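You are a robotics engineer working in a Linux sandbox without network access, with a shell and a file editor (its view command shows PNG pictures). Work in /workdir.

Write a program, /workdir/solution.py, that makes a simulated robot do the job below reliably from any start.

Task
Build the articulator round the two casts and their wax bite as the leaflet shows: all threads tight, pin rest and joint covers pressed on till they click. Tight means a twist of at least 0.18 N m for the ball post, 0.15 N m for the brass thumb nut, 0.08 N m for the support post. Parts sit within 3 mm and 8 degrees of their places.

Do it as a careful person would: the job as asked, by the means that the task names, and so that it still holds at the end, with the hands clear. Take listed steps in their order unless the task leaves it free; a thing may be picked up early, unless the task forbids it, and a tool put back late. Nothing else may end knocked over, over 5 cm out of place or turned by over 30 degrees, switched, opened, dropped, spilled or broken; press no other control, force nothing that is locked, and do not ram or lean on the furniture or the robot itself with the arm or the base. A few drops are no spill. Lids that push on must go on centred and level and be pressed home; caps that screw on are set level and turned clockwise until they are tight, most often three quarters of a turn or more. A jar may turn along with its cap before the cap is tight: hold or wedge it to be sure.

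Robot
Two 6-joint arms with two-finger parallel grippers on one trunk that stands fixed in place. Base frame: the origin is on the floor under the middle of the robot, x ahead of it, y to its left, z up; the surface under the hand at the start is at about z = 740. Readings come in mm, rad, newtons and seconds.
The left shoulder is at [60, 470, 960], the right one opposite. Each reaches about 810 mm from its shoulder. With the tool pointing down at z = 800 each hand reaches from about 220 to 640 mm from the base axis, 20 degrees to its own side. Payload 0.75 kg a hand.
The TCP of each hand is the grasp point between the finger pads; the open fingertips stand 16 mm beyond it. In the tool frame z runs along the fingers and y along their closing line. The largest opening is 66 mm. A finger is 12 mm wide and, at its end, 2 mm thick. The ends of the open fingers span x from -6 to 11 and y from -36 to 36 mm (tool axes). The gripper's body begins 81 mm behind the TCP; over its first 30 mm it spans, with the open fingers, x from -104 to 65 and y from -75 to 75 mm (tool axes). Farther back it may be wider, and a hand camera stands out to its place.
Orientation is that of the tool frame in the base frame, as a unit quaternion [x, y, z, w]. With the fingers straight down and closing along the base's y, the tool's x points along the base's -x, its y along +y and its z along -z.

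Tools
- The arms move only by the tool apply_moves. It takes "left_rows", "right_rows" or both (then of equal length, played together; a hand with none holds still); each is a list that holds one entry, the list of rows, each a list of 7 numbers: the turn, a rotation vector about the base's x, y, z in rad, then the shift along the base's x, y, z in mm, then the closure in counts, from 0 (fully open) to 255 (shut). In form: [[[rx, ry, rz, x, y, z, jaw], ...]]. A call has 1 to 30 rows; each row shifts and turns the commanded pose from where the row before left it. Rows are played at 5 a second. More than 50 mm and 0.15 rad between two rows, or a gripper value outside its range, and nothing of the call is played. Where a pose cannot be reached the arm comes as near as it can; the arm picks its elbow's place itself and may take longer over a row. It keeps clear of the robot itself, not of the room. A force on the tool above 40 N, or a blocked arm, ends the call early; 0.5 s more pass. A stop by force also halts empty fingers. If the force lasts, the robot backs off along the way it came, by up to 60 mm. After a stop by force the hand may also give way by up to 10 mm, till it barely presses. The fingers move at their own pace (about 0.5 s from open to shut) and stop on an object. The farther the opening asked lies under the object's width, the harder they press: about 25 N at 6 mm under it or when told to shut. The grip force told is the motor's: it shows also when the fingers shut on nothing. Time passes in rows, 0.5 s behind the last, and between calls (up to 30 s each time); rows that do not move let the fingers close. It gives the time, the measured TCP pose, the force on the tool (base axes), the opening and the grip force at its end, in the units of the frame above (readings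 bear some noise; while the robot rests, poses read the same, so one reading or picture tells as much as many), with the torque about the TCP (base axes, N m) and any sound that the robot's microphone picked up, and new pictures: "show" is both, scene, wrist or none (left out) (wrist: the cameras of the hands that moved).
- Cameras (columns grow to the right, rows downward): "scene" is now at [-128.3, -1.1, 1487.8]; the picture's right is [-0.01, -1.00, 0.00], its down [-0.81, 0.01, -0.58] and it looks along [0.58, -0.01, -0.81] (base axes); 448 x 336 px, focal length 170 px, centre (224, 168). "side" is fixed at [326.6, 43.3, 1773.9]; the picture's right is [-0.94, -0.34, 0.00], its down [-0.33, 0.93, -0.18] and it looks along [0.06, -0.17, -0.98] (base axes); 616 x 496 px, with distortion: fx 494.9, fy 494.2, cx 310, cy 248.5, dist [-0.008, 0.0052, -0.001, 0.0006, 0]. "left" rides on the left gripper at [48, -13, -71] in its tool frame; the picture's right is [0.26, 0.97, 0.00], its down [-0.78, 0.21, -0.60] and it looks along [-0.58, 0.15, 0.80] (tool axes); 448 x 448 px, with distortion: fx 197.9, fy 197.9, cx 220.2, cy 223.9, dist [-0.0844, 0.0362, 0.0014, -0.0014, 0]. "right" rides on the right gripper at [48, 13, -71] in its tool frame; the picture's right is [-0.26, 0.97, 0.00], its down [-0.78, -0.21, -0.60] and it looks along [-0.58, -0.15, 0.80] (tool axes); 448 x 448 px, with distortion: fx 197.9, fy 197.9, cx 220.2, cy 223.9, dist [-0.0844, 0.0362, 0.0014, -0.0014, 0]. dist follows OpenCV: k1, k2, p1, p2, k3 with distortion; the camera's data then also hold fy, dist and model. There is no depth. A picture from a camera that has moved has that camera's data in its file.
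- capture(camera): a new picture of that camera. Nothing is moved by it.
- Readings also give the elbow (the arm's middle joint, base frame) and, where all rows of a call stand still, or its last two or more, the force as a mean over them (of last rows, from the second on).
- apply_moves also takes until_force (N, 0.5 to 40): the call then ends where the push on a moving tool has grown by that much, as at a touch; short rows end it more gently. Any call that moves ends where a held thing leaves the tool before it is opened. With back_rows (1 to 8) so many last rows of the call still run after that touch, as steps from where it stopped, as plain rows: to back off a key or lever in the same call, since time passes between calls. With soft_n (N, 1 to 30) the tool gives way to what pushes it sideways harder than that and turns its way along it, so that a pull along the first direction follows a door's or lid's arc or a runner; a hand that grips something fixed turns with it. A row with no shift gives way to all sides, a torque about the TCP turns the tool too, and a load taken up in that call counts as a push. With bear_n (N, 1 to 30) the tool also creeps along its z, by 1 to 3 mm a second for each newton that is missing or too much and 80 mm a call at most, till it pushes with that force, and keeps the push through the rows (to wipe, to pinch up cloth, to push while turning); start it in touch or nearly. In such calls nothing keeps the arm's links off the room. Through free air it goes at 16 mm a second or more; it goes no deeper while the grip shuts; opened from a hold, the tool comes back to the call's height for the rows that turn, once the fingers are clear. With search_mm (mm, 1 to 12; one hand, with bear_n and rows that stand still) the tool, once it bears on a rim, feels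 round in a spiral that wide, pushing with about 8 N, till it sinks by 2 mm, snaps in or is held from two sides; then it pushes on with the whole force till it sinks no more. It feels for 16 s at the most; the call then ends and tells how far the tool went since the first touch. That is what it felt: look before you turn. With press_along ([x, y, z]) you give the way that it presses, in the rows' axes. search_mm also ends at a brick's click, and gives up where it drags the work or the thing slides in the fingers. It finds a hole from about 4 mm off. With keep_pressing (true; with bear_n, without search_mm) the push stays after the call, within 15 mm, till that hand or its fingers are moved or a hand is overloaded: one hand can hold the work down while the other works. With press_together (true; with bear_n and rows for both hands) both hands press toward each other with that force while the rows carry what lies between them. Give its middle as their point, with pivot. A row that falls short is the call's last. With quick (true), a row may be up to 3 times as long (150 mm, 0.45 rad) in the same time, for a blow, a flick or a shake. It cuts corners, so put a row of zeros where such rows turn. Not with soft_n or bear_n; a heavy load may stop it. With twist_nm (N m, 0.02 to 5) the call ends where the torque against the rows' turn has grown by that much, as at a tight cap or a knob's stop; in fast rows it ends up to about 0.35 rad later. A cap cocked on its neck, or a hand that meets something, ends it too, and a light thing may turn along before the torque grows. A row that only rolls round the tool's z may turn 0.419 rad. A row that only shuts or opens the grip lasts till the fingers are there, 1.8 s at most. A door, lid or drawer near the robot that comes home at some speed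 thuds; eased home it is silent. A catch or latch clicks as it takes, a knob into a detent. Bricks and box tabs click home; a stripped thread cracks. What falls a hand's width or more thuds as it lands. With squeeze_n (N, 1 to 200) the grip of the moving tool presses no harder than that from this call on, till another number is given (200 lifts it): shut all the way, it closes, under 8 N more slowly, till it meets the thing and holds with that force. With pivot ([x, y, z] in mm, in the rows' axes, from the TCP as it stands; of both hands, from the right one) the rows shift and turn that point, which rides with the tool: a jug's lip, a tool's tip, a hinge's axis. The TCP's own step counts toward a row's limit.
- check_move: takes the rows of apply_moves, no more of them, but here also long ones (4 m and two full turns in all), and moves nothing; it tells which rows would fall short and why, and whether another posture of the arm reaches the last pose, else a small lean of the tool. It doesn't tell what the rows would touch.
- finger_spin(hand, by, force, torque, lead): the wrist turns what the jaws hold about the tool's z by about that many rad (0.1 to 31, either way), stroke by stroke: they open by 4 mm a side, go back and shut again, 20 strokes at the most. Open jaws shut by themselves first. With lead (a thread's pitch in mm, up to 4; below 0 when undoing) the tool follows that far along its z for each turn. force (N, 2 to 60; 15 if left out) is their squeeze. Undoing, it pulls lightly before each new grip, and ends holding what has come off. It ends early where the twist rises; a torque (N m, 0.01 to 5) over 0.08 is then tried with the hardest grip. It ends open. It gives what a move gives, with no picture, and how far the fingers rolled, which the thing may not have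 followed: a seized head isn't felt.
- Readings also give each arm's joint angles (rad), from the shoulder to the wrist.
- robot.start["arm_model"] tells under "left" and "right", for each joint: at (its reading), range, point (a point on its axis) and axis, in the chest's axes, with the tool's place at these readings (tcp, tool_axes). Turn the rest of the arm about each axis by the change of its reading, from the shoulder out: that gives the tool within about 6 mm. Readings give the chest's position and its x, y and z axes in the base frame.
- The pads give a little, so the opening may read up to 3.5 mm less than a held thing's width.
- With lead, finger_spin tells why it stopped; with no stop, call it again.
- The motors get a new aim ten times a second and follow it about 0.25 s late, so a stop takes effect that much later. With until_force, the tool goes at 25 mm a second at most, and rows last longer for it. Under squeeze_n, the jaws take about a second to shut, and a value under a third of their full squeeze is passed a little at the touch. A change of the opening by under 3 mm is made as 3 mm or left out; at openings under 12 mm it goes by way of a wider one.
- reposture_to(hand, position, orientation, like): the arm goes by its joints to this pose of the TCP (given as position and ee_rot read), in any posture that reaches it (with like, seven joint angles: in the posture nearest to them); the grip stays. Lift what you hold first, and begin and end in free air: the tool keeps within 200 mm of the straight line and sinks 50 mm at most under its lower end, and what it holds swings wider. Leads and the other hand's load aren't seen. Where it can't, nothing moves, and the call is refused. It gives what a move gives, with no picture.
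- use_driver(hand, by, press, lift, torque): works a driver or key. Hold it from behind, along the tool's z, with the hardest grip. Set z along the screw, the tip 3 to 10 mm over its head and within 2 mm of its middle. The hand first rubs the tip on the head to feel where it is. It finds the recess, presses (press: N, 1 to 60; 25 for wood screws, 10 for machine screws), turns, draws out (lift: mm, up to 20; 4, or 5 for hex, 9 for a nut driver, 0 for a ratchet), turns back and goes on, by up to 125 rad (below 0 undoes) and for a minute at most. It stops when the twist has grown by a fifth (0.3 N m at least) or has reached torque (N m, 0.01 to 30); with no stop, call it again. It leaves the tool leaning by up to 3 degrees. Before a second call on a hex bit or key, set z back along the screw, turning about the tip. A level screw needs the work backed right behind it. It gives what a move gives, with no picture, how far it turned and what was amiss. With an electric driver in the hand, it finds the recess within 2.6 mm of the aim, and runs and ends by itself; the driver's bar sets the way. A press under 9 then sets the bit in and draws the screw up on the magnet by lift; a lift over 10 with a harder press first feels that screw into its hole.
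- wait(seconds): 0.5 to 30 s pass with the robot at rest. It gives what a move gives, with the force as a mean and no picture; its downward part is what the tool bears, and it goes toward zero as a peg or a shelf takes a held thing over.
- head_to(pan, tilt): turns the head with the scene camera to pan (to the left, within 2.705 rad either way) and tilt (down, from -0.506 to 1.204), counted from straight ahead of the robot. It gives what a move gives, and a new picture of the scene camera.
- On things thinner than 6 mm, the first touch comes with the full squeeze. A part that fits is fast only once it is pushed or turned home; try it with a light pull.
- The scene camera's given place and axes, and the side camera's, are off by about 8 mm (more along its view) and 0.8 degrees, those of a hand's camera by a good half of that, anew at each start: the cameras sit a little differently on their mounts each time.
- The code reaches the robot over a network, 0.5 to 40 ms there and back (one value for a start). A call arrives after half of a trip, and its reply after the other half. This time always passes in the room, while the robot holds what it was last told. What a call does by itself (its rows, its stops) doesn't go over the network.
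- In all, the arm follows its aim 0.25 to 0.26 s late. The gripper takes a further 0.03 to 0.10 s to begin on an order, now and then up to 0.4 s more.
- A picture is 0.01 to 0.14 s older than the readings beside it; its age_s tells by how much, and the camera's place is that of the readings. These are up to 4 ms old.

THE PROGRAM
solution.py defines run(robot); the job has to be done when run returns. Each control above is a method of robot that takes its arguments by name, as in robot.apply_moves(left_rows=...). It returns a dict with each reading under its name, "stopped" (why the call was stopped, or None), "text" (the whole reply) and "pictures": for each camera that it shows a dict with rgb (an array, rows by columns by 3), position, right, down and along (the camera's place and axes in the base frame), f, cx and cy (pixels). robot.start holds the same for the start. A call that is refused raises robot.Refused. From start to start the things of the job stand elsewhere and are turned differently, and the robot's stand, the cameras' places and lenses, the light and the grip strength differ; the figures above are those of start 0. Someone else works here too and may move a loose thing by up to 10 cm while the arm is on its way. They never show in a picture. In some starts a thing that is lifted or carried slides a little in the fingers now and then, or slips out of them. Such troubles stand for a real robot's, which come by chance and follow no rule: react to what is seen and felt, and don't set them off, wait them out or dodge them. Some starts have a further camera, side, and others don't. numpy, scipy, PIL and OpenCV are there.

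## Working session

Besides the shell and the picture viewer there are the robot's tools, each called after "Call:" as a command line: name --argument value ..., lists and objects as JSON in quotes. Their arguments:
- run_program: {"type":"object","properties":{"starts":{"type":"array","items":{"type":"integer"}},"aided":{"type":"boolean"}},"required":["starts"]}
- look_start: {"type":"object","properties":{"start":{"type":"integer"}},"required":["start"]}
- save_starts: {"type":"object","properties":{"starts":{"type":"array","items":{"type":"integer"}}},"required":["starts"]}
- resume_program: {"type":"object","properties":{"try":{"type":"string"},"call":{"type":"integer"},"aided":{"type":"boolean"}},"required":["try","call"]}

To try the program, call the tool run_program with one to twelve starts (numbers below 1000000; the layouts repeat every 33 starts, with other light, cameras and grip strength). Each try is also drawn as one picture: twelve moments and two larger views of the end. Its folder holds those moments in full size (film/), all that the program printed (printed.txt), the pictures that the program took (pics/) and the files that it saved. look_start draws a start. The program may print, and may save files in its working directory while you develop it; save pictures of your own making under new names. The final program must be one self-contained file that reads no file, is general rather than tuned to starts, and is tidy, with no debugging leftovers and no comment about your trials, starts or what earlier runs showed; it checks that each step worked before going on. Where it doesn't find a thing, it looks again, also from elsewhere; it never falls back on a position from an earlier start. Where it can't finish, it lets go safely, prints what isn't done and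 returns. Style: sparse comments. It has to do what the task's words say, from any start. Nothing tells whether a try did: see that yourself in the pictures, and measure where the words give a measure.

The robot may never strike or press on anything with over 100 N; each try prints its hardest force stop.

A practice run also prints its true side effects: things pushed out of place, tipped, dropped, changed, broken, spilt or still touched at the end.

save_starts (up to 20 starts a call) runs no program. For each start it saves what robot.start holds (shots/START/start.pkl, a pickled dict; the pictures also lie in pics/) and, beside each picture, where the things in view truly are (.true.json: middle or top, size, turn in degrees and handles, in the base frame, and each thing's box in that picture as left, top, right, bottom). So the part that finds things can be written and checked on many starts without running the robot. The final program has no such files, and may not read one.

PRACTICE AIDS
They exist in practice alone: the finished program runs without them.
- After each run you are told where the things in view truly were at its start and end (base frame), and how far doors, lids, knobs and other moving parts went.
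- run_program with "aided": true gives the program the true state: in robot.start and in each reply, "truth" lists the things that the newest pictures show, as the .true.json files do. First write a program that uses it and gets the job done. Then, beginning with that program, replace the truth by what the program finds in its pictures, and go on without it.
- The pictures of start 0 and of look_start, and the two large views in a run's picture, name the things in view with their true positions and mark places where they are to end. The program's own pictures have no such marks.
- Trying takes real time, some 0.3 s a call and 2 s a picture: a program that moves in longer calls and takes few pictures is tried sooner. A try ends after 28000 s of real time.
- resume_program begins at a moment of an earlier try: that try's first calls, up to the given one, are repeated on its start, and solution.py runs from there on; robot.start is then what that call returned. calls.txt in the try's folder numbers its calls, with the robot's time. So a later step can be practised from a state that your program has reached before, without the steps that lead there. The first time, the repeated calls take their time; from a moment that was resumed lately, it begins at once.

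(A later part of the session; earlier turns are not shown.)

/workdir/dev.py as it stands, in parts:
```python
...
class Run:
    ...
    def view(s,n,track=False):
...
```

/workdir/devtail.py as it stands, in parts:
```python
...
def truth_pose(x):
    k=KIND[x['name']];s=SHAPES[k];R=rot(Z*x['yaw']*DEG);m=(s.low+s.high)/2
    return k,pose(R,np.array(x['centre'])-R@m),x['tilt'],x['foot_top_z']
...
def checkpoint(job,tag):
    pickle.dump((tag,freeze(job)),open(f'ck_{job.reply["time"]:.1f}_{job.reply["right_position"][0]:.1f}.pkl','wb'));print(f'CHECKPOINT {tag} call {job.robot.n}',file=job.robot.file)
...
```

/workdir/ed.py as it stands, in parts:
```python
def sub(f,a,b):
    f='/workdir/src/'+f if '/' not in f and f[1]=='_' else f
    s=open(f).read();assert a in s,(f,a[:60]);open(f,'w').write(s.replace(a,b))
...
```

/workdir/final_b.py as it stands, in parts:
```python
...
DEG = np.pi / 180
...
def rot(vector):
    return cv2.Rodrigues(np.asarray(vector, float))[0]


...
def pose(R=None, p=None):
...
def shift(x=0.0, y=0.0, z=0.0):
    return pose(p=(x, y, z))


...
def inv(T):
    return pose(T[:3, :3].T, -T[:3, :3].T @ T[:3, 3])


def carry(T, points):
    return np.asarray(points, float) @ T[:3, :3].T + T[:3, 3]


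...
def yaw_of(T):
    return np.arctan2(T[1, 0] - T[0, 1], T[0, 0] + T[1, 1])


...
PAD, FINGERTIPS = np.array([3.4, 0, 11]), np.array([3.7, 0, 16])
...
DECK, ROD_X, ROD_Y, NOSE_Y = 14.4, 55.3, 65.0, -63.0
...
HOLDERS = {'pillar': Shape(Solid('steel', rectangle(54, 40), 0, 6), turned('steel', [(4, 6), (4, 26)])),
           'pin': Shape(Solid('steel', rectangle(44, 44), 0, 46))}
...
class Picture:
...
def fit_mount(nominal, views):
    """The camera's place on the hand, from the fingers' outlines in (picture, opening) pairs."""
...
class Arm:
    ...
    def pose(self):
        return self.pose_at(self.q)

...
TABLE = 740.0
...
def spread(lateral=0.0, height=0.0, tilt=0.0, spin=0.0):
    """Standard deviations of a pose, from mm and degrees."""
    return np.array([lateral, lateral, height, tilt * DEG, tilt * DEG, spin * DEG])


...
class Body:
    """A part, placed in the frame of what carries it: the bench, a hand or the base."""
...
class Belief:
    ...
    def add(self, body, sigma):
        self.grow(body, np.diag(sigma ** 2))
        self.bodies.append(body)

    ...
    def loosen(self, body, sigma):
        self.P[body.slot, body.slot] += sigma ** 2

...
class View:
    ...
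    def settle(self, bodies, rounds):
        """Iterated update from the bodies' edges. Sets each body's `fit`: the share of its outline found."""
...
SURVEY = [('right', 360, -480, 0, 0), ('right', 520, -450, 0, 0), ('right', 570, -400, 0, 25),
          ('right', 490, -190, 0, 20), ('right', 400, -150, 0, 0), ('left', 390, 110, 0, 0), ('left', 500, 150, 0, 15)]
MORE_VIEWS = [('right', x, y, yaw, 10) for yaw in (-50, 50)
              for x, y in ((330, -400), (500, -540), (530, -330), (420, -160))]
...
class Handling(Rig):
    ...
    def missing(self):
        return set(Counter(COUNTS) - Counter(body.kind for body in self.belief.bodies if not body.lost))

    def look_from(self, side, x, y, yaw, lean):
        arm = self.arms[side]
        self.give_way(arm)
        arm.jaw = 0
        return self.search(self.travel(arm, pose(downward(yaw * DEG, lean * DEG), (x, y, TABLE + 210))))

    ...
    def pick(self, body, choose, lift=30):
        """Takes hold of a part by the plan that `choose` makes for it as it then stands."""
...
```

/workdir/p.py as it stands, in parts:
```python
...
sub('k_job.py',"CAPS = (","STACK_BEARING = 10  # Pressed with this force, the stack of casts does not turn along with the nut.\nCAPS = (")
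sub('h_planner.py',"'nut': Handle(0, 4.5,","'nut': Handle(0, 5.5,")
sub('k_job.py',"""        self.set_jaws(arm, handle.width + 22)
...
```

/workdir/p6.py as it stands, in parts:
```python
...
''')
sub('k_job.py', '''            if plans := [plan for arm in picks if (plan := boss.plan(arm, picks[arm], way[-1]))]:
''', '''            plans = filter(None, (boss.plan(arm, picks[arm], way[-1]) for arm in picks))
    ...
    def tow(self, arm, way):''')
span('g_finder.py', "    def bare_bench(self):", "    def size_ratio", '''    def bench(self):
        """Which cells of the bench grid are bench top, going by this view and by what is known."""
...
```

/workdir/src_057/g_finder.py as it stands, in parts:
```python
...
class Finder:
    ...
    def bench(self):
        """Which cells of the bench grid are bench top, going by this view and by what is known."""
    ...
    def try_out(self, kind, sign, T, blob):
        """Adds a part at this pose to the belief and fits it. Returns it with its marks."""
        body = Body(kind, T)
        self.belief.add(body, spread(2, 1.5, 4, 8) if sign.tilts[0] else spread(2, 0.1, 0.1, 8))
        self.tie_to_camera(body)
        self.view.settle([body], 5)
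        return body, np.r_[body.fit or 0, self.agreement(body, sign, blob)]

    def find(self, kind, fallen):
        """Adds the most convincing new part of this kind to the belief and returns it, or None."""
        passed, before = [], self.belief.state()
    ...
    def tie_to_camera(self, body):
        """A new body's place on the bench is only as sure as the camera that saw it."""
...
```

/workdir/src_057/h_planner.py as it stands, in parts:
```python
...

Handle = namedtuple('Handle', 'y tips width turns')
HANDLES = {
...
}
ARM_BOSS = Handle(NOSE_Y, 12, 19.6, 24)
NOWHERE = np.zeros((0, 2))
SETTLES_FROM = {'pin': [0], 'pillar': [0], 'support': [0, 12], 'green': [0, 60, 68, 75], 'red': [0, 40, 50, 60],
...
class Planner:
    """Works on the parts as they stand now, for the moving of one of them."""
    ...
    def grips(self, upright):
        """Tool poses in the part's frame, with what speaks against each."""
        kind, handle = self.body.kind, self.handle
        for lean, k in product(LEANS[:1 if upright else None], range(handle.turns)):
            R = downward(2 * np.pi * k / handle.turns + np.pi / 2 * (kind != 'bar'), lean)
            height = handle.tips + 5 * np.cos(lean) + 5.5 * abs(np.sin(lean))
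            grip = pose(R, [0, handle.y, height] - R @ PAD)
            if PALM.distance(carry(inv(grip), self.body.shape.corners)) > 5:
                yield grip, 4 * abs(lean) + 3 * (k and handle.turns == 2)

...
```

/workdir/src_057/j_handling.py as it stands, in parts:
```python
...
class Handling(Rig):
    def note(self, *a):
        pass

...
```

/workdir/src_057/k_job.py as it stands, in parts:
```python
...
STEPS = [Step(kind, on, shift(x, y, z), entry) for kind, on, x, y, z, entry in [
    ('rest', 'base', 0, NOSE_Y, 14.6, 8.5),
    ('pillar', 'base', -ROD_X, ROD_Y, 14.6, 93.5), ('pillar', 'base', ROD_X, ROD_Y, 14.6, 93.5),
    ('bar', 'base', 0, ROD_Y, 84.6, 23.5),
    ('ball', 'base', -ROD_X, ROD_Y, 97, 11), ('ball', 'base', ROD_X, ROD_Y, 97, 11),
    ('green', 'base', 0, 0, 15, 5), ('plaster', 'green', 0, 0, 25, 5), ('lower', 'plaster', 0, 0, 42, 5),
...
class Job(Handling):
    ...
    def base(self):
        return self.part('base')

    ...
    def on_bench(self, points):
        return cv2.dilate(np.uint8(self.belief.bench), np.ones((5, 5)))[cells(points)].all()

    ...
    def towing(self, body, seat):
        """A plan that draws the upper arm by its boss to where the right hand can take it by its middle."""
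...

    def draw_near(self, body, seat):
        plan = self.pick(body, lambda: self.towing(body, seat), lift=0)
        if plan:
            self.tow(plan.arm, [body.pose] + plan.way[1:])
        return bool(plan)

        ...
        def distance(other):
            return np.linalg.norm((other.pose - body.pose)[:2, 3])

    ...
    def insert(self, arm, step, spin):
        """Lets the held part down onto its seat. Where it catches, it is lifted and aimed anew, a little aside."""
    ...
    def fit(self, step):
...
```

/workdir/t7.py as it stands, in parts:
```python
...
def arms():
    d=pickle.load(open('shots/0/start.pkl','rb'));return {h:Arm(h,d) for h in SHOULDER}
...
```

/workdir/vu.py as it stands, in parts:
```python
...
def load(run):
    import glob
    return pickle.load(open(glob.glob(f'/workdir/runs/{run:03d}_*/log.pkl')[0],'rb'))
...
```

Call:
run_program --starts '[202,203,204,205,206,207,208,209,210,211,212,213]'

```text
start 202: the program ran to its end; ended at 2127 s after 913 calls; force stops 0; side effects: none; picture: runs/057_start202/film.png
truly, at the start (base frame, mm): articulator base middle [577.0, -150.0, 794.0], turned -86.0 degrees; pillar middle [528.0, 185.0, 781.0], turned -90.0 degrees; pillar middle [476.0, 185.0, 781.0], turned -90.0 degrees; cross bar middle [380.0, 44.0, 746.0], turned -90.0 degrees; green mounting plate middle [380.0, -415.0, 747.0], turned -90.0 degrees; plaster block middle [572.0, -313.0, 751.0], turned -109.0 degrees; lower cast middle [467.0, -366.0, 752.0], turned -71.0 degrees; wax bite middle [379.0, -282.0, 745.0], turned -63.0 degrees; upper cast middle [477.0, -283.0, 754.0], turned -82.0 degrees; plaster block middle [481.0, -467.0, 751.0], turned -96.0 degrees; red mounting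 plate middle [575.0, -415.0, 756.0], turned -90.0 degrees; upper arm middle [542.0, 52.0, 751.0], turned -109.0 degrees; guide pin middle [579.0, 186.0, 812.0], turned -90.0 degrees; ball post middle [415.0, -97.0, 758.0], turned -105.0 degrees; ball post middle [439.0, -149.0, 758.0], turned -60.0 degrees; pin rest middle [368.0, -202.0, 748.0], turned -67.0 degrees
truly, at the end (base frame, mm): articulator base middle [398.0, -139.0, 794.0], turned -99.0 degrees; pillar middle [456.0, -204.0, 790.0], turned -102.0 degrees; pillar middle [472.0, -96.0, 790.0], turned -159.0 degrees; cross bar middle [464.0, -149.0, 831.0], turned -99.0 degrees; green mounting plate middle [400.0, -140.0, 762.0], turned -99.0 degrees; plaster block middle [399.0, -139.0, 844.0], turned -98.0 degrees; lower cast middle [399.0, -141.0, 794.0], turned -99.0 degrees; wax bite middle [394.0, -140.0, 807.0], turned -98.0 degrees; upper cast middle [399.0, -140.0, 823.0], turned -98.0 degrees; plaster block middle [399.0, -140.0, 776.0], turned -99.0 degrees; red mounting plate middle [400.0, -139.0, 866.0], turned -98.0 degrees; upper arm middle [402.0, -139.0, 871.0], turned -99.0 degrees; guide pin middle [339.0, -129.0, 837.0], turned -166.0 degrees; ball post middle [472.0, -95.0, 855.0], turned -101.0 degrees; ball post middle [455.0, -204.0, 855.0], turned -129.0 degrees; pin rest middle [338.0, -130.0, 763.0], turned -133.0 degrees
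The articulator is built.

start 203: the program ran to its end; ended at 1870 s after 797 calls; force stops 0; side effects: none; picture: runs/057_start203/film.png
truly, at the start (base frame, mm): articulator base middle [522.0, -163.0, 794.0], turned -91.0 degrees; pillar middle [528.0, 185.0, 781.0], turned -90.0 degrees; pillar middle [476.0, 185.0, 781.0], turned -90.0 degrees; cross bar middle [343.0, 49.0, 746.0], turned -70.0 degrees; green mounting plate middle [351.0, -408.0, 747.0], turned -86.0 degrees; plaster block middle [548.0, -296.0, 751.0], turned -63.0 degrees; lower cast middle [493.0, -423.0, 752.0], turned -94.0 degrees; wax bite middle [393.0, -322.0, 745.0], turned -82.0 degrees; upper cast middle [466.0, -333.0, 754.0], turned -80.0 degrees; plaster block middle [459.0, -513.0, 751.0], turned -114.0 degrees; red mounting plate middle [610.0, -416.0, 756.0], turned -99.0 degrees; upper arm middle [493.0, 26.0, 751.0], turned -92.0 degrees; guide pin middle [579.0, 186.0, 812.0], turned -90.0 degrees; ball post middle [408.0, -200.0, 758.0], turned -103.0 degrees; ball post middle [359.0, -132.0, 758.0], turned -104.0 degrees; pin rest middle [321.0, -214.0, 748.0], turned -96.0 degrees
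truly, at the end (base frame, mm): articulator base middle [381.0, -120.0, 794.0], turned -131.0 degrees; pillar middle [395.0, -205.0, 790.0], turned -73.0 degrees; pillar middle [467.0, -122.0, 790.0], turned -159.0 degrees; cross bar middle [431.0, -163.0, 831.0], turned -131.0 degrees; green mounting plate middle [381.0, -121.0, 762.0], turned -131.0 degrees; plaster block middle [381.0, -121.0, 844.0], turned -132.0 degrees; lower cast middle [380.0, -121.0, 794.0], turned -131.0 degrees; wax bite middle [377.0, -118.0, 807.0], turned -132.0 degrees; upper cast middle [381.0, -121.0, 823.0], turned -132.0 degrees; plaster block middle [381.0, -121.0, 776.0], turned -131.0 degrees; red mounting plate middle [381.0, -121.0, 866.0], turned 49.0 degrees; upper arm middle [383.0, -122.0, 871.0], turned -131.0 degrees; guide pin middle [336.0, -80.0, 837.0], turned -132.0 degrees; ball post middle [395.0, -205.0, 855.0], turned -119.0 degrees; ball post middle [467.0, -122.0, 855.0], turned -170.0 degrees; pin rest middle [335.0, -80.0, 763.0], turned -135.0 degrees
The articulator is built.

start 204: the program ran to its end; ended at 1919 s after 821 calls; force stops 0; side effects: none; picture: runs/057_start204/film.png
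truly, at the start (base frame, mm): articulator base middle [481.0, -137.0, 794.0], turned -95.0 degrees; pillar middle [528.0, 185.0, 781.0], turned -90.0 degrees; pillar middle [476.0, 185.0, 781.0], turned -90.0 degrees; cross bar middle [405.0, 30.0, 746.0], turned -111.0 degrees; green mounting plate middle [340.0, -409.0, 747.0], turned -61.0 degrees; plaster block middle [647.0, -207.0, 751.0], turned -92.0 degrees; lower cast middle [452.0, -428.0, 752.0], turned -88.0 degrees; wax bite middle [376.0, -320.0, 745.0], turned -90.0 degrees; upper cast middle [470.0, -329.0, 754.0], turned -108.0 degrees; plaster block middle [442.0, -529.0, 751.0], turned -104.0 degrees; red mounting plate middle [571.0, -422.0, 756.0], turned -83.0 degrees; upper arm middle [576.0, 29.0, 751.0], turned -90.0 degrees; guide pin middle [579.0, 186.0, 812.0], turned -90.0 degrees; ball post middle [314.0, -96.0, 758.0], turned -82.0 degrees; ball post middle [335.0, -171.0, 758.0], turned -104.0 degrees; pin rest middle [336.0, -245.0, 748.0], turned -95.0 degrees
truly, at the end (base frame, mm): articulator base middle [380.0, -117.0, 794.0], turned -122.0 degrees; pillar middle [407.0, -199.0, 790.0], turned -152.0 degrees; pillar middle [465.0, -106.0, 790.0], turned 173.0 degrees; cross bar middle [437.0, -151.0, 831.0], turned -122.0 degrees; green mounting plate middle [382.0, -118.0, 762.0], turned -122.0 degrees; plaster block middle [381.0, -118.0, 844.0], turned -123.0 degrees; lower cast middle [382.0, -119.0, 794.0], turned -122.0 degrees; wax bite middle [378.0, -117.0, 807.0], turned -123.0 degrees; upper cast middle [382.0, -119.0, 823.0], turned -124.0 degrees; plaster block middle [382.0, -119.0, 776.0], turned -122.0 degrees; red mounting plate middle [381.0, -118.0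, 866.0], turned 57.0 degrees; upper arm middle [383.0, -118.0, 871.0], turned -123.0 degrees; guide pin middle [329.0, -83.0, 837.0], turned -108.0 degrees; ball post middle [407.0, -199.0, 855.0], turned -102.0 degrees; ball post middle [466.0, -105.0, 855.0], turned -107.0 degrees; pin rest middle [329.0, -85.0, 763.0], turned -127.0 degrees
The articulator is built.

start 205: the program ran to its end; ended at 2135 s after 922 calls; force stops 0; side effects: none; picture: runs/057_start205/film.png
truly, at the start (base frame, mm): articulator base middle [496.0, -164.0, 794.0], turned -117.0 degrees; pillar middle [528.0, 185.0, 781.0], turned -90.0 degrees; pillar middle [476.0, 185.0, 781.0], turned -90.0 degrees; cross bar middle [438.0, 37.0, 746.0], turned -109.0 degrees; green mounting plate middle [399.0, -415.0, 747.0], turned -73.0 degrees; plaster block middle [576.0, -333.0, 751.0], turned -108.0 degrees; lower cast middle [496.0, -405.0, 752.0], turned -87.0 degrees; wax bite middle [329.0, -314.0, 745.0], turned -83.0 degrees; upper cast middle [454.0, -323.0, 754.0], turned -71.0 degrees; plaster block middle [481.0, -546.0, 751.0], turned -60.0 degrees; red mounting plate middle [597.0, -415.0, 756.0], turned -91.0 degrees; upper arm middle [580.0, 69.0, 751.0], turned -84.0 degrees; guide pin middle [579.0, 186.0, 812.0], turned -90.0 degrees; ball post middle [346.0, -17.0, 758.0], turned -102.0 degrees; ball post middle [354.0, -145.0, 758.0], turned -99.0 degrees; pin rest middle [343.0, -216.0, 748.0], turned -89.0 degrees
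truly, at the end (base frame, mm): articulator base middle [390.0, -120.0, 794.0], turned -127.0 degrees; pillar middle [411.0, -203.0, 790.0], turned 157.0 degrees; pillar middle [476.0, -116.0, 790.0], turned 170.0 degrees; cross bar middle [444.0, -159.0, 831.0], turned -127.0 degrees; green mounting plate middle [392.0, -121.0, 762.0], turned -127.0 degrees; plaster block middle [391.0, -121.0, 844.0], turned -128.0 degrees; lower cast middle [392.0, -121.0, 794.0], turned -128.0 degrees; wax bite middle [388.0, -119.0, 807.0], turned -128.0 degrees; upper cast middle [392.0, -121.0, 823.0], turned -128.0 degrees; plaster block middle [392.0, -121.0, 776.0], turned -128.0 degrees; red mounting plate middle [391.0, -121.0, 866.0], turned -128.0 degrees; upper arm middle [393.0, -121.0, 871.0], turned -127.0 degrees; guide pin middle [343.0, -83.0, 837.0], turned -143.0 degrees; ball post middle [411.0, -204.0, 855.0], turned -137.0 degrees; ball post middle [477.0, -116.0, 855.0], turned -99.0 degrees; pin rest middle [342.0, -84.0, 763.0], turned -114.0 degrees
The articulator is built.

start 206: the program ran to its end; ended at 2248 s after 964 calls; force stops 0; side effects: none; picture: runs/057_start206/film.png
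truly, at the start (base frame, mm): articulator base middle [506.0, -162.0, 794.0], turned -95.0 degrees; pillar middle [528.0, 185.0, 781.0], turned -90.0 degrees; pillar middle [476.0, 185.0, 781.0], turned -90.0 degrees; cross bar middle [400.0, 37.0, 746.0], turned -106.0 degrees; green mounting plate middle [349.0, -412.0, 747.0], turned -80.0 degrees; plaster block middle [568.0, -308.0, 751.0], turned -87.0 degrees; lower cast middle [490.0, -389.0, 752.0], turned -77.0 degrees; wax bite middle [378.0, -301.0, 745.0], turned -56.0 degrees; upper cast middle [458.0, -298.0, 754.0], turned -88.0 degrees; plaster block middle [504.0, -504.0, 751.0], turned -99.0 degrees; red mounting plate middle [621.0, -436.0, 756.0], turned -88.0 degrees; upper arm middle [587.0, 63.0, 751.0], turned -90.0 degrees; guide pin middle [579.0, 186.0, 812.0], turned -90.0 degrees; ball post middle [475.0, 6.0, 758.0], turned -90.0 degrees; ball post middle [317.0, -133.0, 758.0], turned -89.0 degrees; pin rest middle [344.0, -205.0, 748.0], turned -102.0 degrees
truly, at the end (base frame, mm): articulator base middle [365.0, -107.0, 794.0], turned -131.0 degrees; pillar middle [380.0, -191.0, 790.0], turned 166.0 degrees; pillar middle [451.0, -108.0, 790.0], turned -173.0 degrees; cross bar middle [416.0, -149.0, 831.0], turned -131.0 degrees; green mounting plate middle [366.0, -108.0, 762.0], turned -131.0 degrees; plaster block middle [366.0, -109.0, 844.0], turned -132.0 degrees; lower cast middle [366.0, -109.0, 794.0], turned -132.0 degrees; wax bite middle [362.0, -106.0, 807.0], turned -132.0 degrees; upper cast middle [366.0, -108.0, 823.0], turned -132.0 degrees; plaster block middle [366.0, -109.0, 776.0], turned -131.0 degrees; red mounting plate middle [366.0, -109.0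, 866.0], turned -132.0 degrees; upper arm middle [367.0, -109.0, 871.0], turned -131.0 degrees; guide pin middle [320.0, -67.0, 837.0], turned -140.0 degrees; ball post middle [380.0, -192.0, 855.0], turned -134.0 degrees; ball post middle [451.0, -108.0, 855.0], turned -108.0 degrees; pin rest middle [319.0, -68.0, 763.0], turned -166.0 degrees
The articulator is built.

start 207: the program ran to its end; ended at 2102 s after 950 calls; force stops 0; side effects: none; picture: runs/057_start207/film.png
truly, at the start (base frame, mm): articulator base middle [511.0, -141.0, 794.0], turned -75.0 degrees; pillar middle [528.0, 185.0, 781.0], turned -90.0 degrees; pillar middle [476.0, 185.0, 781.0], turned -90.0 degrees; cross bar middle [377.0, 94.0, 746.0], turned -94.0 degrees; green mounting plate middle [345.0, -410.0, 747.0], turned -116.0 degrees; plaster block middle [547.0, -303.0, 751.0], turned -92.0 degrees; lower cast middle [474.0, -416.0, 752.0], turned -89.0 degrees; wax bite middle [378.0, -320.0, 745.0], turned -93.0 degrees; upper cast middle [467.0, -322.0, 754.0], turned -59.0 degrees; plaster block middle [454.0, -523.0, 751.0], turned -125.0 degrees; red mounting plate middle [548.0, -439.0, 756.0], turned -95.0 degrees; upper arm middle [557.0, 49.0, 751.0], turned -97.0 degrees; guide pin middle [579.0, 186.0, 812.0], turned -90.0 degrees; ball post middle [350.0, -68.0, 758.0], turned -72.0 degrees; ball post middle [354.0, -156.0, 758.0], turned -79.0 degrees; pin rest middle [320.0, -210.0, 748.0], turned -96.0 degrees
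truly, at the end (base frame, mm): articulator base middle [387.0, -142.0, 794.0], turned -99.0 degrees; pillar middle [443.0, -207.0, 790.0], turned -130.0 degrees; pillar middle [461.0, -99.0, 790.0], turned -160.0 degrees; cross bar middle [452.0, -153.0, 831.0], turned -99.0 degrees; green mounting plate middle [388.0, -143.0, 762.0], turned -99.0 degrees; plaster block middle [387.0, -143.0, 844.0], turned -99.0 degrees; lower cast middle [388.0, -143.0, 794.0], turned -100.0 degrees; wax bite middle [383.0, -142.0, 807.0], turned -100.0 degrees; upper cast middle [387.0, -143.0, 823.0], turned -99.0 degrees; plaster block middle [388.0, -143.0, 776.0], turned -100.0 degrees; red mounting plate middle [387.0, -143.0, 866.0], turned -100.0 degrees; upper arm middle [390.0, -143.0, 871.0], turned -99.0 degrees; guide pin middle [327.0, -131.0, 837.0], turned -102.0 degrees; ball post middle [461.0, -99.0, 855.0], turned -114.0 degrees; ball post middle [443.0, -207.0, 855.0], turned -59.0 degrees; pin rest middle [327.0, -133.0, 763.0], turned -136.0 degrees
The articulator is built.

start 208: the program ran to its end; ended at 2450 s after 1094 calls; force stops 0; side effects: none; picture: runs/057_start208/film.png
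truly, at the start (base frame, mm): articulator base middle [497.0, -148.0, 794.0], turned -85.0 degrees; pillar middle [528.0, 185.0, 781.0], turned -90.0 degrees; pillar middle [476.0, 185.0, 781.0], turned -90.0 degrees; cross bar middle [438.0, 45.0, 746.0], turned -56.0 degrees; green mounting plate middle [376.0, -419.0, 747.0], turned -70.0 degrees; plaster block middle [583.0, -326.0, 751.0], turned -94.0 degrees; lower cast middle [487.0, -421.0, 752.0], turned -94.0 degrees; wax bite middle [392.0, -320.0, 745.0], turned -80.0 degrees; upper cast middle [491.0, -297.0, 754.0], turned -71.0 degrees; plaster block middle [470.0, -534.0, 751.0], turned -92.0 degrees; red mounting plate middle [604.0, -433.0, 756.0], turned -67.0 degrees; upper arm middle [603.0, 42.0, 751.0], turned -87.0 degrees; guide pin middle [579.0, 186.0, 812.0], turned -90.0 degrees; ball post middle [337.0, -67.0, 758.0], turned -62.0 degrees; ball post middle [375.0, -156.0, 758.0], turned -93.0 degrees; pin rest middle [362.0, -235.0, 748.0], turned -75.0 degrees
truly, at the end (base frame, mm): articulator base middle [374.0, -86.0, 794.0], turned -133.0 degrees; pillar middle [385.0, -171.0, 790.0], turned -172.0 degrees; pillar middle [460.0, -92.0, 790.0], turned -163.0 degrees; cross bar middle [423.0, -131.0, 831.0], turned -134.0 degrees; green mounting plate middle [374.0, -87.0, 762.0], turned -133.0 degrees; plaster block middle [374.0, -87.0, 844.0], turned -134.0 degrees; lower cast middle [373.0, -87.0, 794.0], turned -134.0 degrees; wax bite middle [370.0, -84.0, 807.0], turned -134.0 degrees; upper cast middle [374.0, -87.0, 823.0], turned -134.0 degrees; plaster block middle [374.0, -87.0, 776.0], turned -133.0 degrees; red mounting plate middle [374.0, -88.0, 866.0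], turned 46.0 degrees; upper arm middle [376.0, -89.0, 871.0], turned -133.0 degrees; guide pin middle [330.0, -45.0, 837.0], turned -125.0 degrees; ball post middle [460.0, -91.0, 855.0], turned -86.0 degrees; ball post middle [385.0, -172.0, 855.0], turned -38.0 degrees; pin rest middle [330.0, -45.0, 763.0], turned -107.0 degrees
The articulator is built.

start 209: the program ran to its end; ended at 1668 s after 667 calls; force stops 0; side effects: none; picture: runs/057_start209/film.png
truly, at the start (base frame, mm): articulator base middle [526.0, -152.0, 794.0], turned -86.0 degrees; pillar middle [528.0, 185.0, 781.0], turned -90.0 degrees; pillar middle [476.0, 185.0, 781.0], turned -90.0 degrees; cross bar middle [357.0, 20.0, 746.0], turned -86.0 degrees; green mounting plate middle [336.0, -420.0, 747.0], turned -99.0 degrees; plaster block middle [579.0, -315.0, 751.0], turned -94.0 degrees; lower cast middle [479.0, -376.0, 752.0], turned -73.0 degrees; wax bite middle [333.0, -296.0, 745.0], turned -83.0 degrees; upper cast middle [451.0, -289.0, 754.0], turned -92.0 degrees; plaster block middle [481.0, -559.0, 751.0], turned -80.0 degrees; red mounting plate middle [588.0, -444.0, 756.0], turned -119.0 degrees; upper arm middle [535.0, 29.0, 751.0], turned -89.0 degrees; guide pin middle [579.0, 186.0, 812.0], turned -90.0 degrees; ball post middle [322.0, -86.0, 758.0], turned -90.0 degrees; ball post middle [395.0, -133.0, 758.0], turned -83.0 degrees; pin rest middle [338.0, -220.0, 748.0], turned -104.0 degrees
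truly, at the end (base frame, mm): articulator base middle [394.0, -129.0, 794.0], turned -114.0 degrees; pillar middle [432.0, -205.0, 790.0], turned -140.0 degrees; pillar middle [476.0, -105.0, 790.0], turned -169.0 degrees; cross bar middle [455.0, -155.0, 831.0], turned -114.0 degrees; green mounting plate middle [395.0, -130.0, 762.0], turned -114.0 degrees; plaster block middle [397.0, -127.0, 844.0], turned -114.0 degrees; lower cast middle [395.0, -129.0, 794.0], turned -114.0 degrees; wax bite middle [392.0, -126.0, 807.0], turned -114.0 degrees; upper cast middle [396.0, -128.0, 823.0], turned -114.0 degrees; plaster block middle [395.0, -129.0, 776.0], turned -114.0 degrees; red mounting plate middle [397.0, -127.0, 866.0], turned -114.0 degrees; upper arm middle [393.0, -72.0, 759.0], turned -106.0 degrees; guide pin middle [579.0, 186.0, 812.0], turned -90.0 degrees; ball post middle [432.0, -206.0, 855.0], turned 162.0 degrees; ball post middle [477.0, -105.0, 855.0], turned -64.0 degrees; pin rest middle [339.0, -104.0, 763.0], turned -177.0 degrees
Not done: the arm cannot be got at; not fitted: arm, nut, support, pin, cover, cover

start 210: the program ran to its end; ended at 1903 s after 848 calls; force stops 0; side effects: none; picture: runs/057_start210/film.png
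truly, at the start (base frame, mm): articulator base middle [480.0, -196.0, 794.0], turned -95.0 degrees; pillar middle [528.0, 185.0, 781.0], turned -90.0 degrees; pillar middle [476.0, 185.0, 781.0], turned -90.0 degrees; cross bar middle [366.0, 12.0, 746.0], turned -105.0 degrees; green mounting plate middle [383.0, -434.0, 747.0], turned -95.0 degrees; plaster block middle [563.0, -327.0, 751.0], turned -88.0 degrees; lower cast middle [479.0, -416.0, 752.0], turned -99.0 degrees; wax bite middle [354.0, -327.0, 745.0], turned -76.0 degrees; upper cast middle [473.0, -337.0, 754.0], turned -87.0 degrees; plaster block middle [466.0, -535.0, 751.0], turned -80.0 degrees; red mounting plate middle [591.0, -451.0, 756.0], turned -104.0 degrees; upper arm middle [509.0, 10.0, 751.0], turned -106.0 degrees; guide pin middle [579.0, 186.0, 812.0], turned -90.0 degrees; ball post middle [355.0, -95.0, 758.0], turned -90.0 degrees; ball post middle [325.0, -147.0, 758.0], turned -83.0 degrees; pin rest middle [332.0, -232.0, 748.0], turned -82.0 degrees
truly, at the end (base frame, mm): articulator base middle [386.0, -126.0, 794.0], turned -113.0 degrees; pillar middle [426.0, -203.0, 790.0], turned -146.0 degrees; pillar middle [469.0, -102.0, 790.0], turned -156.0 degrees; cross bar middle [447.0, -152.0, 831.0], turned -114.0 degrees; green mounting plate middle [387.0, -127.0, 762.0], turned -114.0 degrees; plaster block middle [386.0, -128.0, 844.0], turned -114.0 degrees; lower cast middle [386.0, -127.0, 794.0], turned -114.0 degrees; wax bite middle [382.0, -125.0, 807.0], turned -114.0 degrees; upper cast middle [386.0, -128.0, 823.0], turned -114.0 degrees; plaster block middle [387.0, -127.0, 776.0], turned -114.0 degrees; red mounting plate middle [386.0, -128.0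, 866.0], turned -113.0 degrees; upper arm middle [388.0, -128.0, 871.0], turned -113.0 degrees; guide pin middle [331.0, -103.0, 837.0], turned -153.0 degrees; ball post middle [426.0, -203.0, 855.0], turned -140.0 degrees; ball post middle [469.0, -102.0, 855.0], turned -86.0 degrees; pin rest middle [331.0, -103.0, 763.0], turned -123.0 degrees
The articulator is built.

start 211: the program ran to its end; ended at 1840 s after 793 calls; force stops 0; side effects: none; picture: runs/057_start211/film.png
truly, at the start (base frame, mm): articulator base middle [540.0, -165.0, 794.0], turned -92.0 degrees; pillar middle [528.0, 185.0, 781.0], turned -90.0 degrees; pillar middle [476.0, 185.0, 781.0], turned -90.0 degrees; cross bar middle [369.0, 75.0, 746.0], turned -92.0 degrees; green mounting plate middle [342.0, -395.0, 747.0], turned -87.0 degrees; plaster block middle [553.0, -304.0, 751.0], turned -109.0 degrees; lower cast middle [452.0, -409.0, 752.0], turned -89.0 degrees; wax bite middle [332.0, -225.0, 745.0], turned -102.0 degrees; upper cast middle [453.0, -318.0, 754.0], turned -114.0 degrees; plaster block middle [458.0, -553.0, 751.0], turned -123.0 degrees; red mounting plate middle [629.0, -436.0, 756.0], turned -91.0 degrees; upper arm middle [526.0, 28.0, 751.0], turned -86.0 degrees; guide pin middle [579.0, 186.0, 812.0], turned -90.0 degrees; ball post middle [341.0, -35.0, 758.0], turned -113.0 degrees; ball post middle [364.0, -135.0, 758.0], turned -63.0 degrees; pin rest middle [410.0, -226.0, 748.0], turned -89.0 degrees
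truly, at the end (base frame, mm): articulator base middle [393.0, -136.0, 794.0], turned -122.0 degrees; pillar middle [421.0, -217.0, 790.0], turned -139.0 degrees; pillar middle [478.0, -123.0, 790.0], turned 164.0 degrees; cross bar middle [450.0, -170.0, 831.0], turned -122.0 degrees; green mounting plate middle [394.0, -136.0, 762.0], turned -122.0 degrees; plaster block middle [394.0, -136.0, 844.0], turned -123.0 degrees; lower cast middle [393.0, -136.0, 794.0], turned -122.0 degrees; wax bite middle [389.0, -134.0, 807.0], turned -123.0 degrees; upper cast middle [393.0, -136.0, 823.0], turned -123.0 degrees; plaster block middle [394.0, -136.0, 776.0], turned -122.0 degrees; red mounting plate middle [394.0, -136.0, 866.0], turned -122.0 degrees; upper arm middle [396.0, -136.0, 871.0], turned -122.0 degrees; guide pin middle [343.0, -103.0, 837.0], turned -111.0 degrees; ball post middle [421.0, -217.0, 855.0], turned -164.0 degrees; ball post middle [478.0, -124.0, 855.0], turned -75.0 degrees; pin rest middle [341.0, -104.0, 763.0], turned -111.0 degrees
The articulator is built.

start 212: the program ran to its end; ended at 2023 s after 873 calls; force stops 0; side effects: none; picture: runs/057_start212/film.png
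truly, at the start (base frame, mm): articulator base middle [535.0, -162.0, 794.0], turned -102.0 degrees; pillar middle [528.0, 185.0, 781.0], turned -90.0 degrees; pillar middle [476.0, 185.0, 781.0], turned -90.0 degrees; cross bar middle [359.0, 4.0, 746.0], turned -72.0 degrees; green mounting plate middle [369.0, -423.0, 747.0], turned -88.0 degrees; plaster block middle [563.0, -308.0, 751.0], turned -96.0 degrees; lower cast middle [459.0, -423.0, 752.0], turned -100.0 degrees; wax bite middle [362.0, -323.0, 745.0], turned -89.0 degrees; upper cast middle [460.0, -318.0, 754.0], turned -110.0 degrees; plaster block middle [475.0, -519.0, 751.0], turned -72.0 degrees; red mounting plate middle [586.0, -446.0, 756.0], turned -72.0 degrees; upper arm middle [506.0, 67.0, 751.0], turned -97.0 degrees; guide pin middle [579.0, 186.0, 812.0], turned -90.0 degrees; ball post middle [411.0, -146.0, 758.0], turned -91.0 degrees; ball post middle [345.0, -106.0, 758.0], turned -94.0 degrees; pin rest middle [350.0, -202.0, 748.0], turned -98.0 degrees
truly, at the end (base frame, mm): articulator base middle [388.0, -137.0, 794.0], turned -122.0 degrees; pillar middle [416.0, -219.0, 790.0], turned -149.0 degrees; pillar middle [474.0, -126.0, 790.0], turned 171.0 degrees; cross bar middle [445.0, -171.0, 831.0], turned -122.0 degrees; green mounting plate middle [389.0, -138.0, 762.0], turned -122.0 degrees; plaster block middle [388.0, -138.0, 844.0], turned -123.0 degrees; lower cast middle [388.0, -139.0, 794.0], turned -123.0 degrees; wax bite middle [384.0, -136.0, 807.0], turned -123.0 degrees; upper cast middle [388.0, -138.0, 823.0], turned -123.0 degrees; plaster block middle [389.0, -138.0, 776.0], turned -123.0 degrees; red mounting plate middle [388.0, -138.0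, 866.0], turned -123.0 degrees; upper arm middle [390.0, -139.0, 871.0], turned -122.0 degrees; guide pin middle [337.0, -106.0, 837.0], turned -141.0 degrees; ball post middle [416.0, -219.0, 855.0], turned -84.0 degrees; ball post middle [474.0, -126.0, 855.0], turned -93.0 degrees; pin rest middle [337.0, -105.0, 763.0], turned -137.0 degrees
The articulator is built.

start 213: the program ran to its end; ended at 2193 s after 952 calls; force stops 0; side effects: none; picture: runs/057_start213/film.png
truly, at the start (base frame, mm): articulator base middle [580.0, -180.0, 794.0], turned -86.0 degrees; pillar middle [528.0, 185.0, 781.0], turned -90.0 degrees; pillar middle [476.0, 185.0, 781.0], turned -90.0 degrees; cross bar middle [390.0, 22.0, 746.0], turned -115.0 degrees; green mounting plate middle [388.0, -412.0, 747.0], turned -96.0 degrees; plaster block middle [565.0, -322.0, 751.0], turned -91.0 degrees; lower cast middle [475.0, -419.0, 752.0], turned -93.0 degrees; wax bite middle [392.0, -314.0, 745.0], turned -53.0 degrees; upper cast middle [482.0, -317.0, 754.0], turned -94.0 degrees; plaster block middle [481.0, -553.0, 751.0], turned -128.0 degrees; red mounting plate middle [574.0, -424.0, 756.0], turned -116.0 degrees; upper arm middle [572.0, 49.0, 751.0], turned -64.0 degrees; guide pin middle [579.0, 186.0, 812.0], turned -90.0 degrees; ball post middle [409.0, -88.0, 758.0], turned -128.0 degrees; ball post middle [431.0, -174.0, 758.0], turned -91.0 degrees; pin rest middle [334.0, -168.0, 748.0], turned -61.0 degrees
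truly, at the end (base frame, mm): articulator base middle [395.0, -119.0, 794.0], turned -122.0 degrees; pillar middle [421.0, -201.0, 790.0], turned -155.0 degrees; pillar middle [481.0, -108.0, 790.0], turned -160.0 degrees; cross bar middle [451.0, -154.0, 831.0], turned -123.0 degrees; green mounting plate middle [396.0, -120.0, 762.0], turned -122.0 degrees; plaster block middle [396.0, -120.0, 844.0], turned -122.0 degrees; lower cast middle [397.0, -120.0, 794.0], turned -123.0 degrees; wax bite middle [392.0, -118.0, 807.0], turned -122.0 degrees; upper cast middle [396.0, -121.0, 823.0], turned -122.0 degrees; plaster block middle [396.0, -120.0, 776.0], turned -122.0 degrees; red mounting plate middle [396.0, -120.0, 866.0], turned -123.0 degrees; upper arm middle [397.0, -120.0, 871.0], turned -123.0 degrees; guide pin middle [344.0, -87.0, 837.0], turned -93.0 degrees; ball post middle [481.0, -108.0, 855.0], turned -171.0 degrees; ball post middle [422.0, -201.0, 855.0], turned -85.0 degrees; pin rest middle [344.0, -86.0, 763.0], turned -128.0 degrees
The articulator is built.
```

```bash
cd /workdir; cat > pl.py <<'E'
import glob,json,os,sys
fs=sorted(glob.glob(f'/workdir/runs/{sys.argv[1]}/pics/*.json'),key=lambda f:int(os.path.basename(f).split('_')[0]))
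for f in fs:
    n=int(os.path.basename(f).split('_')[0])
    if int(sys.argv[2])<=n<=int(sys.argv[3]):
        d=json.load(open(f));print(os.path.basename(f)[:5],*[round(v) for v in d['position']],end='; ')
E
cat > pm.py <<'E'
import cv2,numpy as np,glob,sys
out=[]
for n in sys.argv[2:]:
    a=cv2.imread(glob.glob(f'runs/{sys.argv[1]}/pics/{int(n):03d}_*.png')[0])[::-1,::-1].copy();cv2.putText(a,n,(5,20),0,.6,(0,255,255),2);out.append(a)
while len(out)%4: out.append(out[0]*0)
cv2.imwrite('v/a.png',np.vstack([np.hstack(out[i:i+4]) for i in range(0,len(out),4)]))
E
python pl.py 057_start209 500 720
```

```text
500_r 438 -274 867; 501_r 443 -272 850; 502_r 439 -274 847; 503_r 440 -274 847; 504_r 440 -275 891; 506_r 391 -110 942; 508_r 390 -111 926; 509_r 390 -111 925; 510_r 391 -110 925; 511_r 391 -110 926; 515_r 391 -110 962; 517_r 540 -298 868; 518_r 539 -298 848; 519_r 539 -297 830; 520_r 539 -298 830; 521_r 539 -297 873; 523_r 537 -292 989; 529_r 348 -130 1019; 531_r 529 -330 867; 533_r 561 -297 853; 535_r 562 -296 834; 536_r 564 -296 816; 537_r 562 -296 813; 538_r 562 -296 813; 539_r 562 -297 857; 541_r 338 -86 931; 542_r 339 -84 918; 543_r 340 -85 918; 544_r 340 -84 919; 545_r 340 -85 918; 546_r 340 -87 918; 550_r 342 -86 950; 553_r 552 -479 867; 555_r 542 -434 864; 556_r 539 -430 846; 557_r 540 -430 826; 558_r 540 -430 826; 559_r 542 -430 872; 562_r 347 -113 961; 563_r 347 -115 947; 564_r 348 -115 949; 565_r 347 -116 946; 566_r 348 -116 947; 570_r 346 -115 982; 575_l 450 91 856; 576_l 448 90 829; 577_l 450 88 822; 578_l 447 89 818; 579_l 447 88 818; 583_l 287 -18 862; 589_r 359 -17 858; 590_r 361 -16 843; 591_r 361 -14 824; 592_r 360 -15 823; 593_r 360 -15 823; 594_r 359 -17 861; 596_r 366 -73 1010; 602_r 349 -130 1020; 604_r 349 -130 1019; 606_r 390 -100 1008; 608_r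 369 -191 1011; 613_l 267 31 997; 617_r 419 -169 999; 621_l 417 73 992; 623_l 339 88 1014; 627_r 524 -193 992; 631_l 435 128 1002; 633_l 491 122 982; 638_r 501 -272 1011; 640_r 480 -364 1007; 642_r 301 -341 1010; 644_r 280 -433 1009; 646_r 493 -384 991; 650_l 288 295 996; 656_r 349 -131 1019; 658_r 350 -130 1017; 660_r 389 -100 1009; 662_r 370 -191 1008; 667_r 349 -131 1019; 669_r 349 -130 1017; 673_l 268 30 994; 677_r 390 -100 1010; 679_r 369 -191 1008; 683_r 349 -131 1018; 685_r 350 -130 1018; 689_l 268 32 996; 694_r 390 -100 1011; 696_r 369 -191 1008; 700_r 350 -130 1018; 702_r 350 -130 1017; 706_l 266 31 994; 710_r 389 -99 1011; 712_r 369 -191 1009; 716_r 348 -130 1020; 718_r 349 -130 1018; 
```

```bash
cd /workdir; python pm.py 057_start209 583 593 594 596 602 613 621 718; tail -n +540 runs/057_start209/calls.txt | head -28 | awk '{printf "%s:%.1f%s ",$1,$2,substr($4,1,1)}'
```

```text
540:1290.7r 541:1294.4a 542:1296.7r 543:1298.2a 544:1300.5r 545:1304.2a 546:1306.3r 547:1312.0a 548:1314.1r 549:1318.7a 550:1319.4r 551:1324.5a 552:1326.6r 553:1331.5a 554:1332.3r 555:1337.2a 556:1338.3r 557:1342.8a 558:1343.5r 559:1348.9a 560:1351.3r 561:1355.0a 562:1357.1r 563:1361.6a 564:1362.4r 565:1367.5a 566:1368.4r 567:1373.2a 
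```

View /workdir/v/a.png

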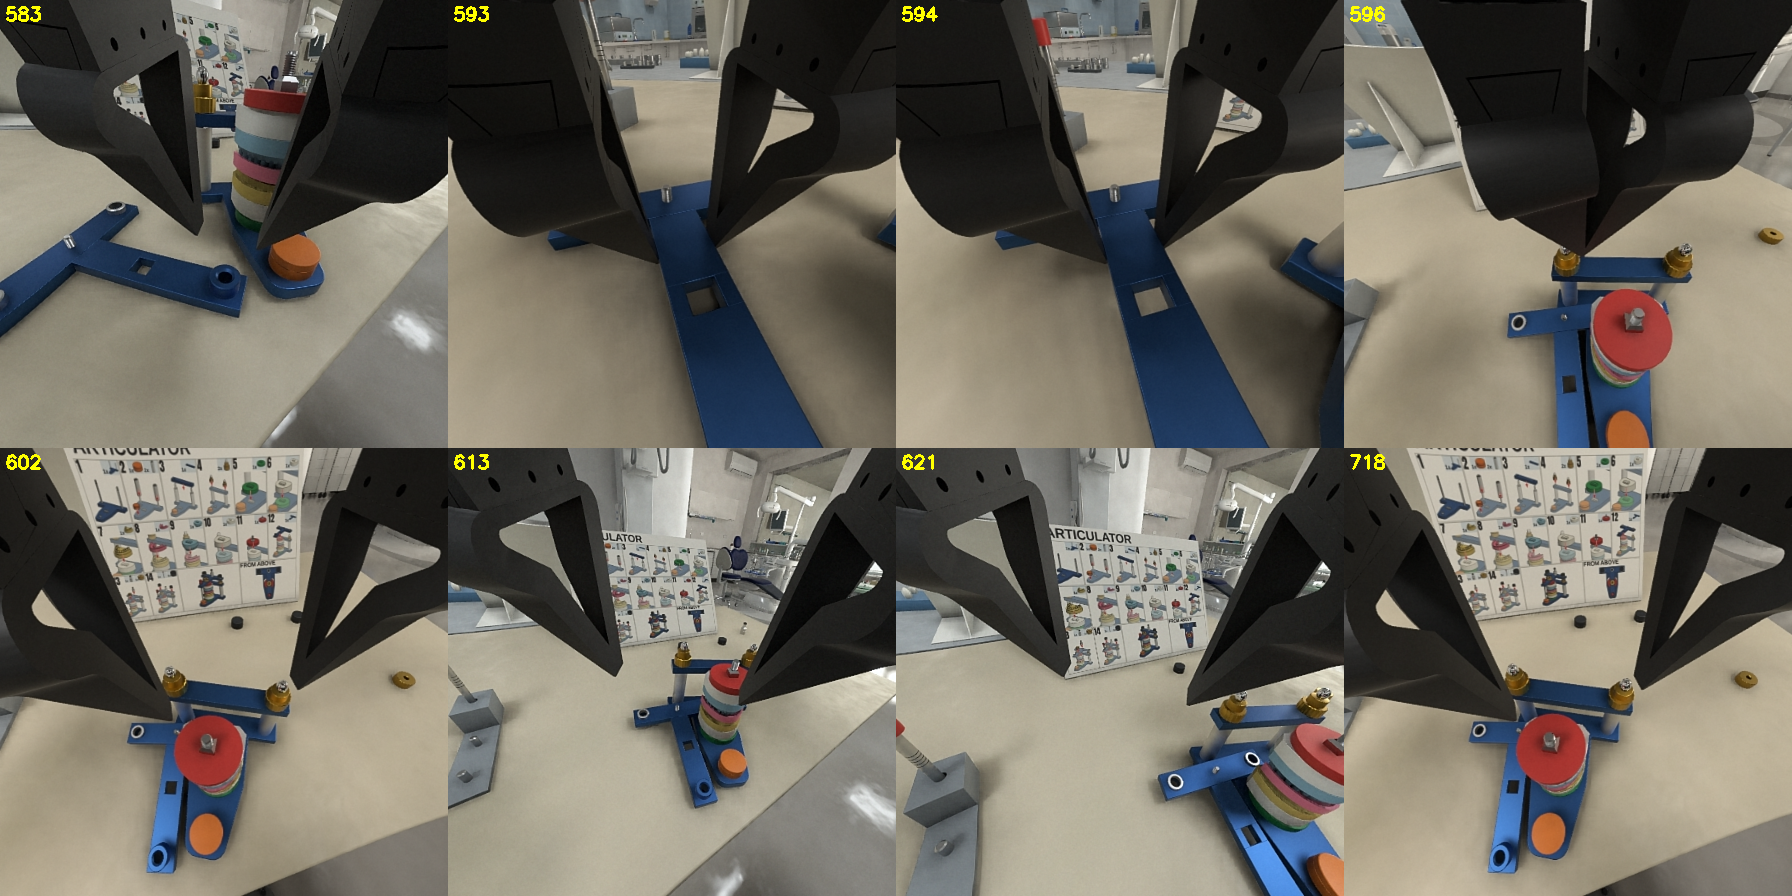

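```bash
cd /workdir; cat > /tmp/e3.py <<'E'
import sys;sys.path.insert(0,'/workdir')
from ed import sub,span
sub('h_planner.py',"Handle = namedtuple('Handle', 'y tips width turns')","Handle = namedtuple('Handle', 'y tips width turns x', defaults=[0])")
sub('h_planner.py',"ARM_BOSS = Handle(NOSE_Y, 12, 19.6, 24)\n","ARM_BOSS, ARM_WINGS = Handle(NOSE_Y, 12, 19.6, 24), [Handle(ROD_Y, 2.5, 27, 2, x) for x in (-58, 58)]\n")
sub('h_planner.py',"np.pi / 2 * (kind != 'bar'), lean)","np.pi / 2 * (kind != 'bar' and not handle.x), lean)")
sub('h_planner.py',"grip = pose(R, [0, handle.y, height] - R @ PAD)","grip = pose(R, [handle.x, handle.y, height] - R @ PAD)")
sub('g_finder.py',"""        self.tie_to_camera(body)
        self.view.settle([body], 5)
""","""        self.tie_to_camera(body)
        if kind == 'arm' and kind in self.belief.elusive:  # It may lie aslant on the base.
            self.belief.loosen(body, spread(2, 5, 6))
            self.view.settle([body], 5)
        self.view.settle([body], 5)
""")
sub('k_job.py',"""    def draw_near(self, body, seat):
        plan = self.pick(body, lambda: self.towing(body, seat), lift=0)
""",'''    def freeing(self, body):
        """A plan that draws the upper arm by a wing away from the frame, if it has fallen against that."""
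        def room(draw):
            return body.shape.distance(carry(inv(body.pose), obstacles - draw))

        if self.base.shape.distance(carry(inv(self.base.pose) @ body.pose, body.shape.cloud)) > 10:
            return None
        wings = [Planner(self.belief, body, handle) for handle in ARM_WINGS]
        picks = [(wing, arm, wing.picks(arm, body.pose)) for wing, arm in product(wings, self.arms.values())]
        others, obstacles = cKDTree(wings[0].points[:, :2]), Planner(self.belief, body, skip=[self.base]).points
        for length, heading in product((40, 70, 100, 130), np.arange(0, 360, 15) * DEG):
            draw = rot(Z * heading) @ X * length
            end = pose(rot(Z * yaw_of(body.pose)), [*body.pose[:2, 3], TABLE] + draw)
            cloud = carry(end, body.shape.cloud[::11])
            if others.query(cloud[:, :2])[0].min() > 25 and self.on_bench(cloud):
                if min(room(draw * share) for share in np.linspace(0, 1, 15)) > min(room(0) - 2, 8):
                    if plans := [plan for wing, arm, some in picks if (plan := wing.plan(arm, some, end))]:
                        return min(plans, key=itemgetter(0))._replace(way=[body.pose, end])
        return None

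    def draw_near(self, body, seat):
        plan = self.pick(body, lambda: self.freeing(body) or self.towing(body, seat), lift=0)
''')
E
python /tmp/e3.py; cat > ex18.py <<'E'
import json
from PIL import Image
def handmade(job,run,base,done):
    for side,arm in job.arms.items():
        d=json.load(open(f'/workdir/runs/{run}/pics/000_{side}.json'));d['rgb']=np.array(Image.open(f'/workdir/runs/{run}/pics/000_{side}.png').convert('RGB'))
        arm.mount=fit_mount(arm.mount,[(Picture(d),66.0)])
    B=job.belief;b=Body('base',truth_pose(dict(name='articulator base',centre=base[:3],yaw=base[3],tilt=0,foot_top_z=0))[1]);B.add(b,spread(1,.1,.1,1))
    for s in STEPS[:done]:
        p=Body(s.kind,s.seat);p.parent=b;B.add(p,spread(1.2,.2,.2,3));job.seated[p]=s.seat
    B.holders=[(HOLDERS['pin'],shift(579,186,740)),(HOLDERS['pillar'],shift(526,185,740)),(HOLDERS['pillar'],shift(474,185,740))]
    for v in [SURVEY[i] for i in (4,3,2,1,0,4,5,6)]+[MORE_VIEWS[8]]: B.bench=job.look_from(*v).bench();job.note('view',None,b,b.lost,job.missing())
def main(robot):
    job=Job(robot);handmade(job,'057_start209',(394,-129,794,-114),13)
    try:
        while len(job.seated)<14:
            job.fit(STEPS[len(job.seated)]);checkpoint(job,f'step {len(job.seated)}')
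    except Trouble as t:
        traceback.print_exc(file=robot.file);job.doubts.append(str(t))
    print(job.doubts,robot.n,'calls',round(_time.process_time()),'cpu')
E
ls runs/057_start209/pics | head -8; sh mk.sh ex18.py
```

```text
000_left.json
000_left.png
000_right.json
000_right.png
000_scene.json
000_scene.png
000_side.json
000_side.png
```

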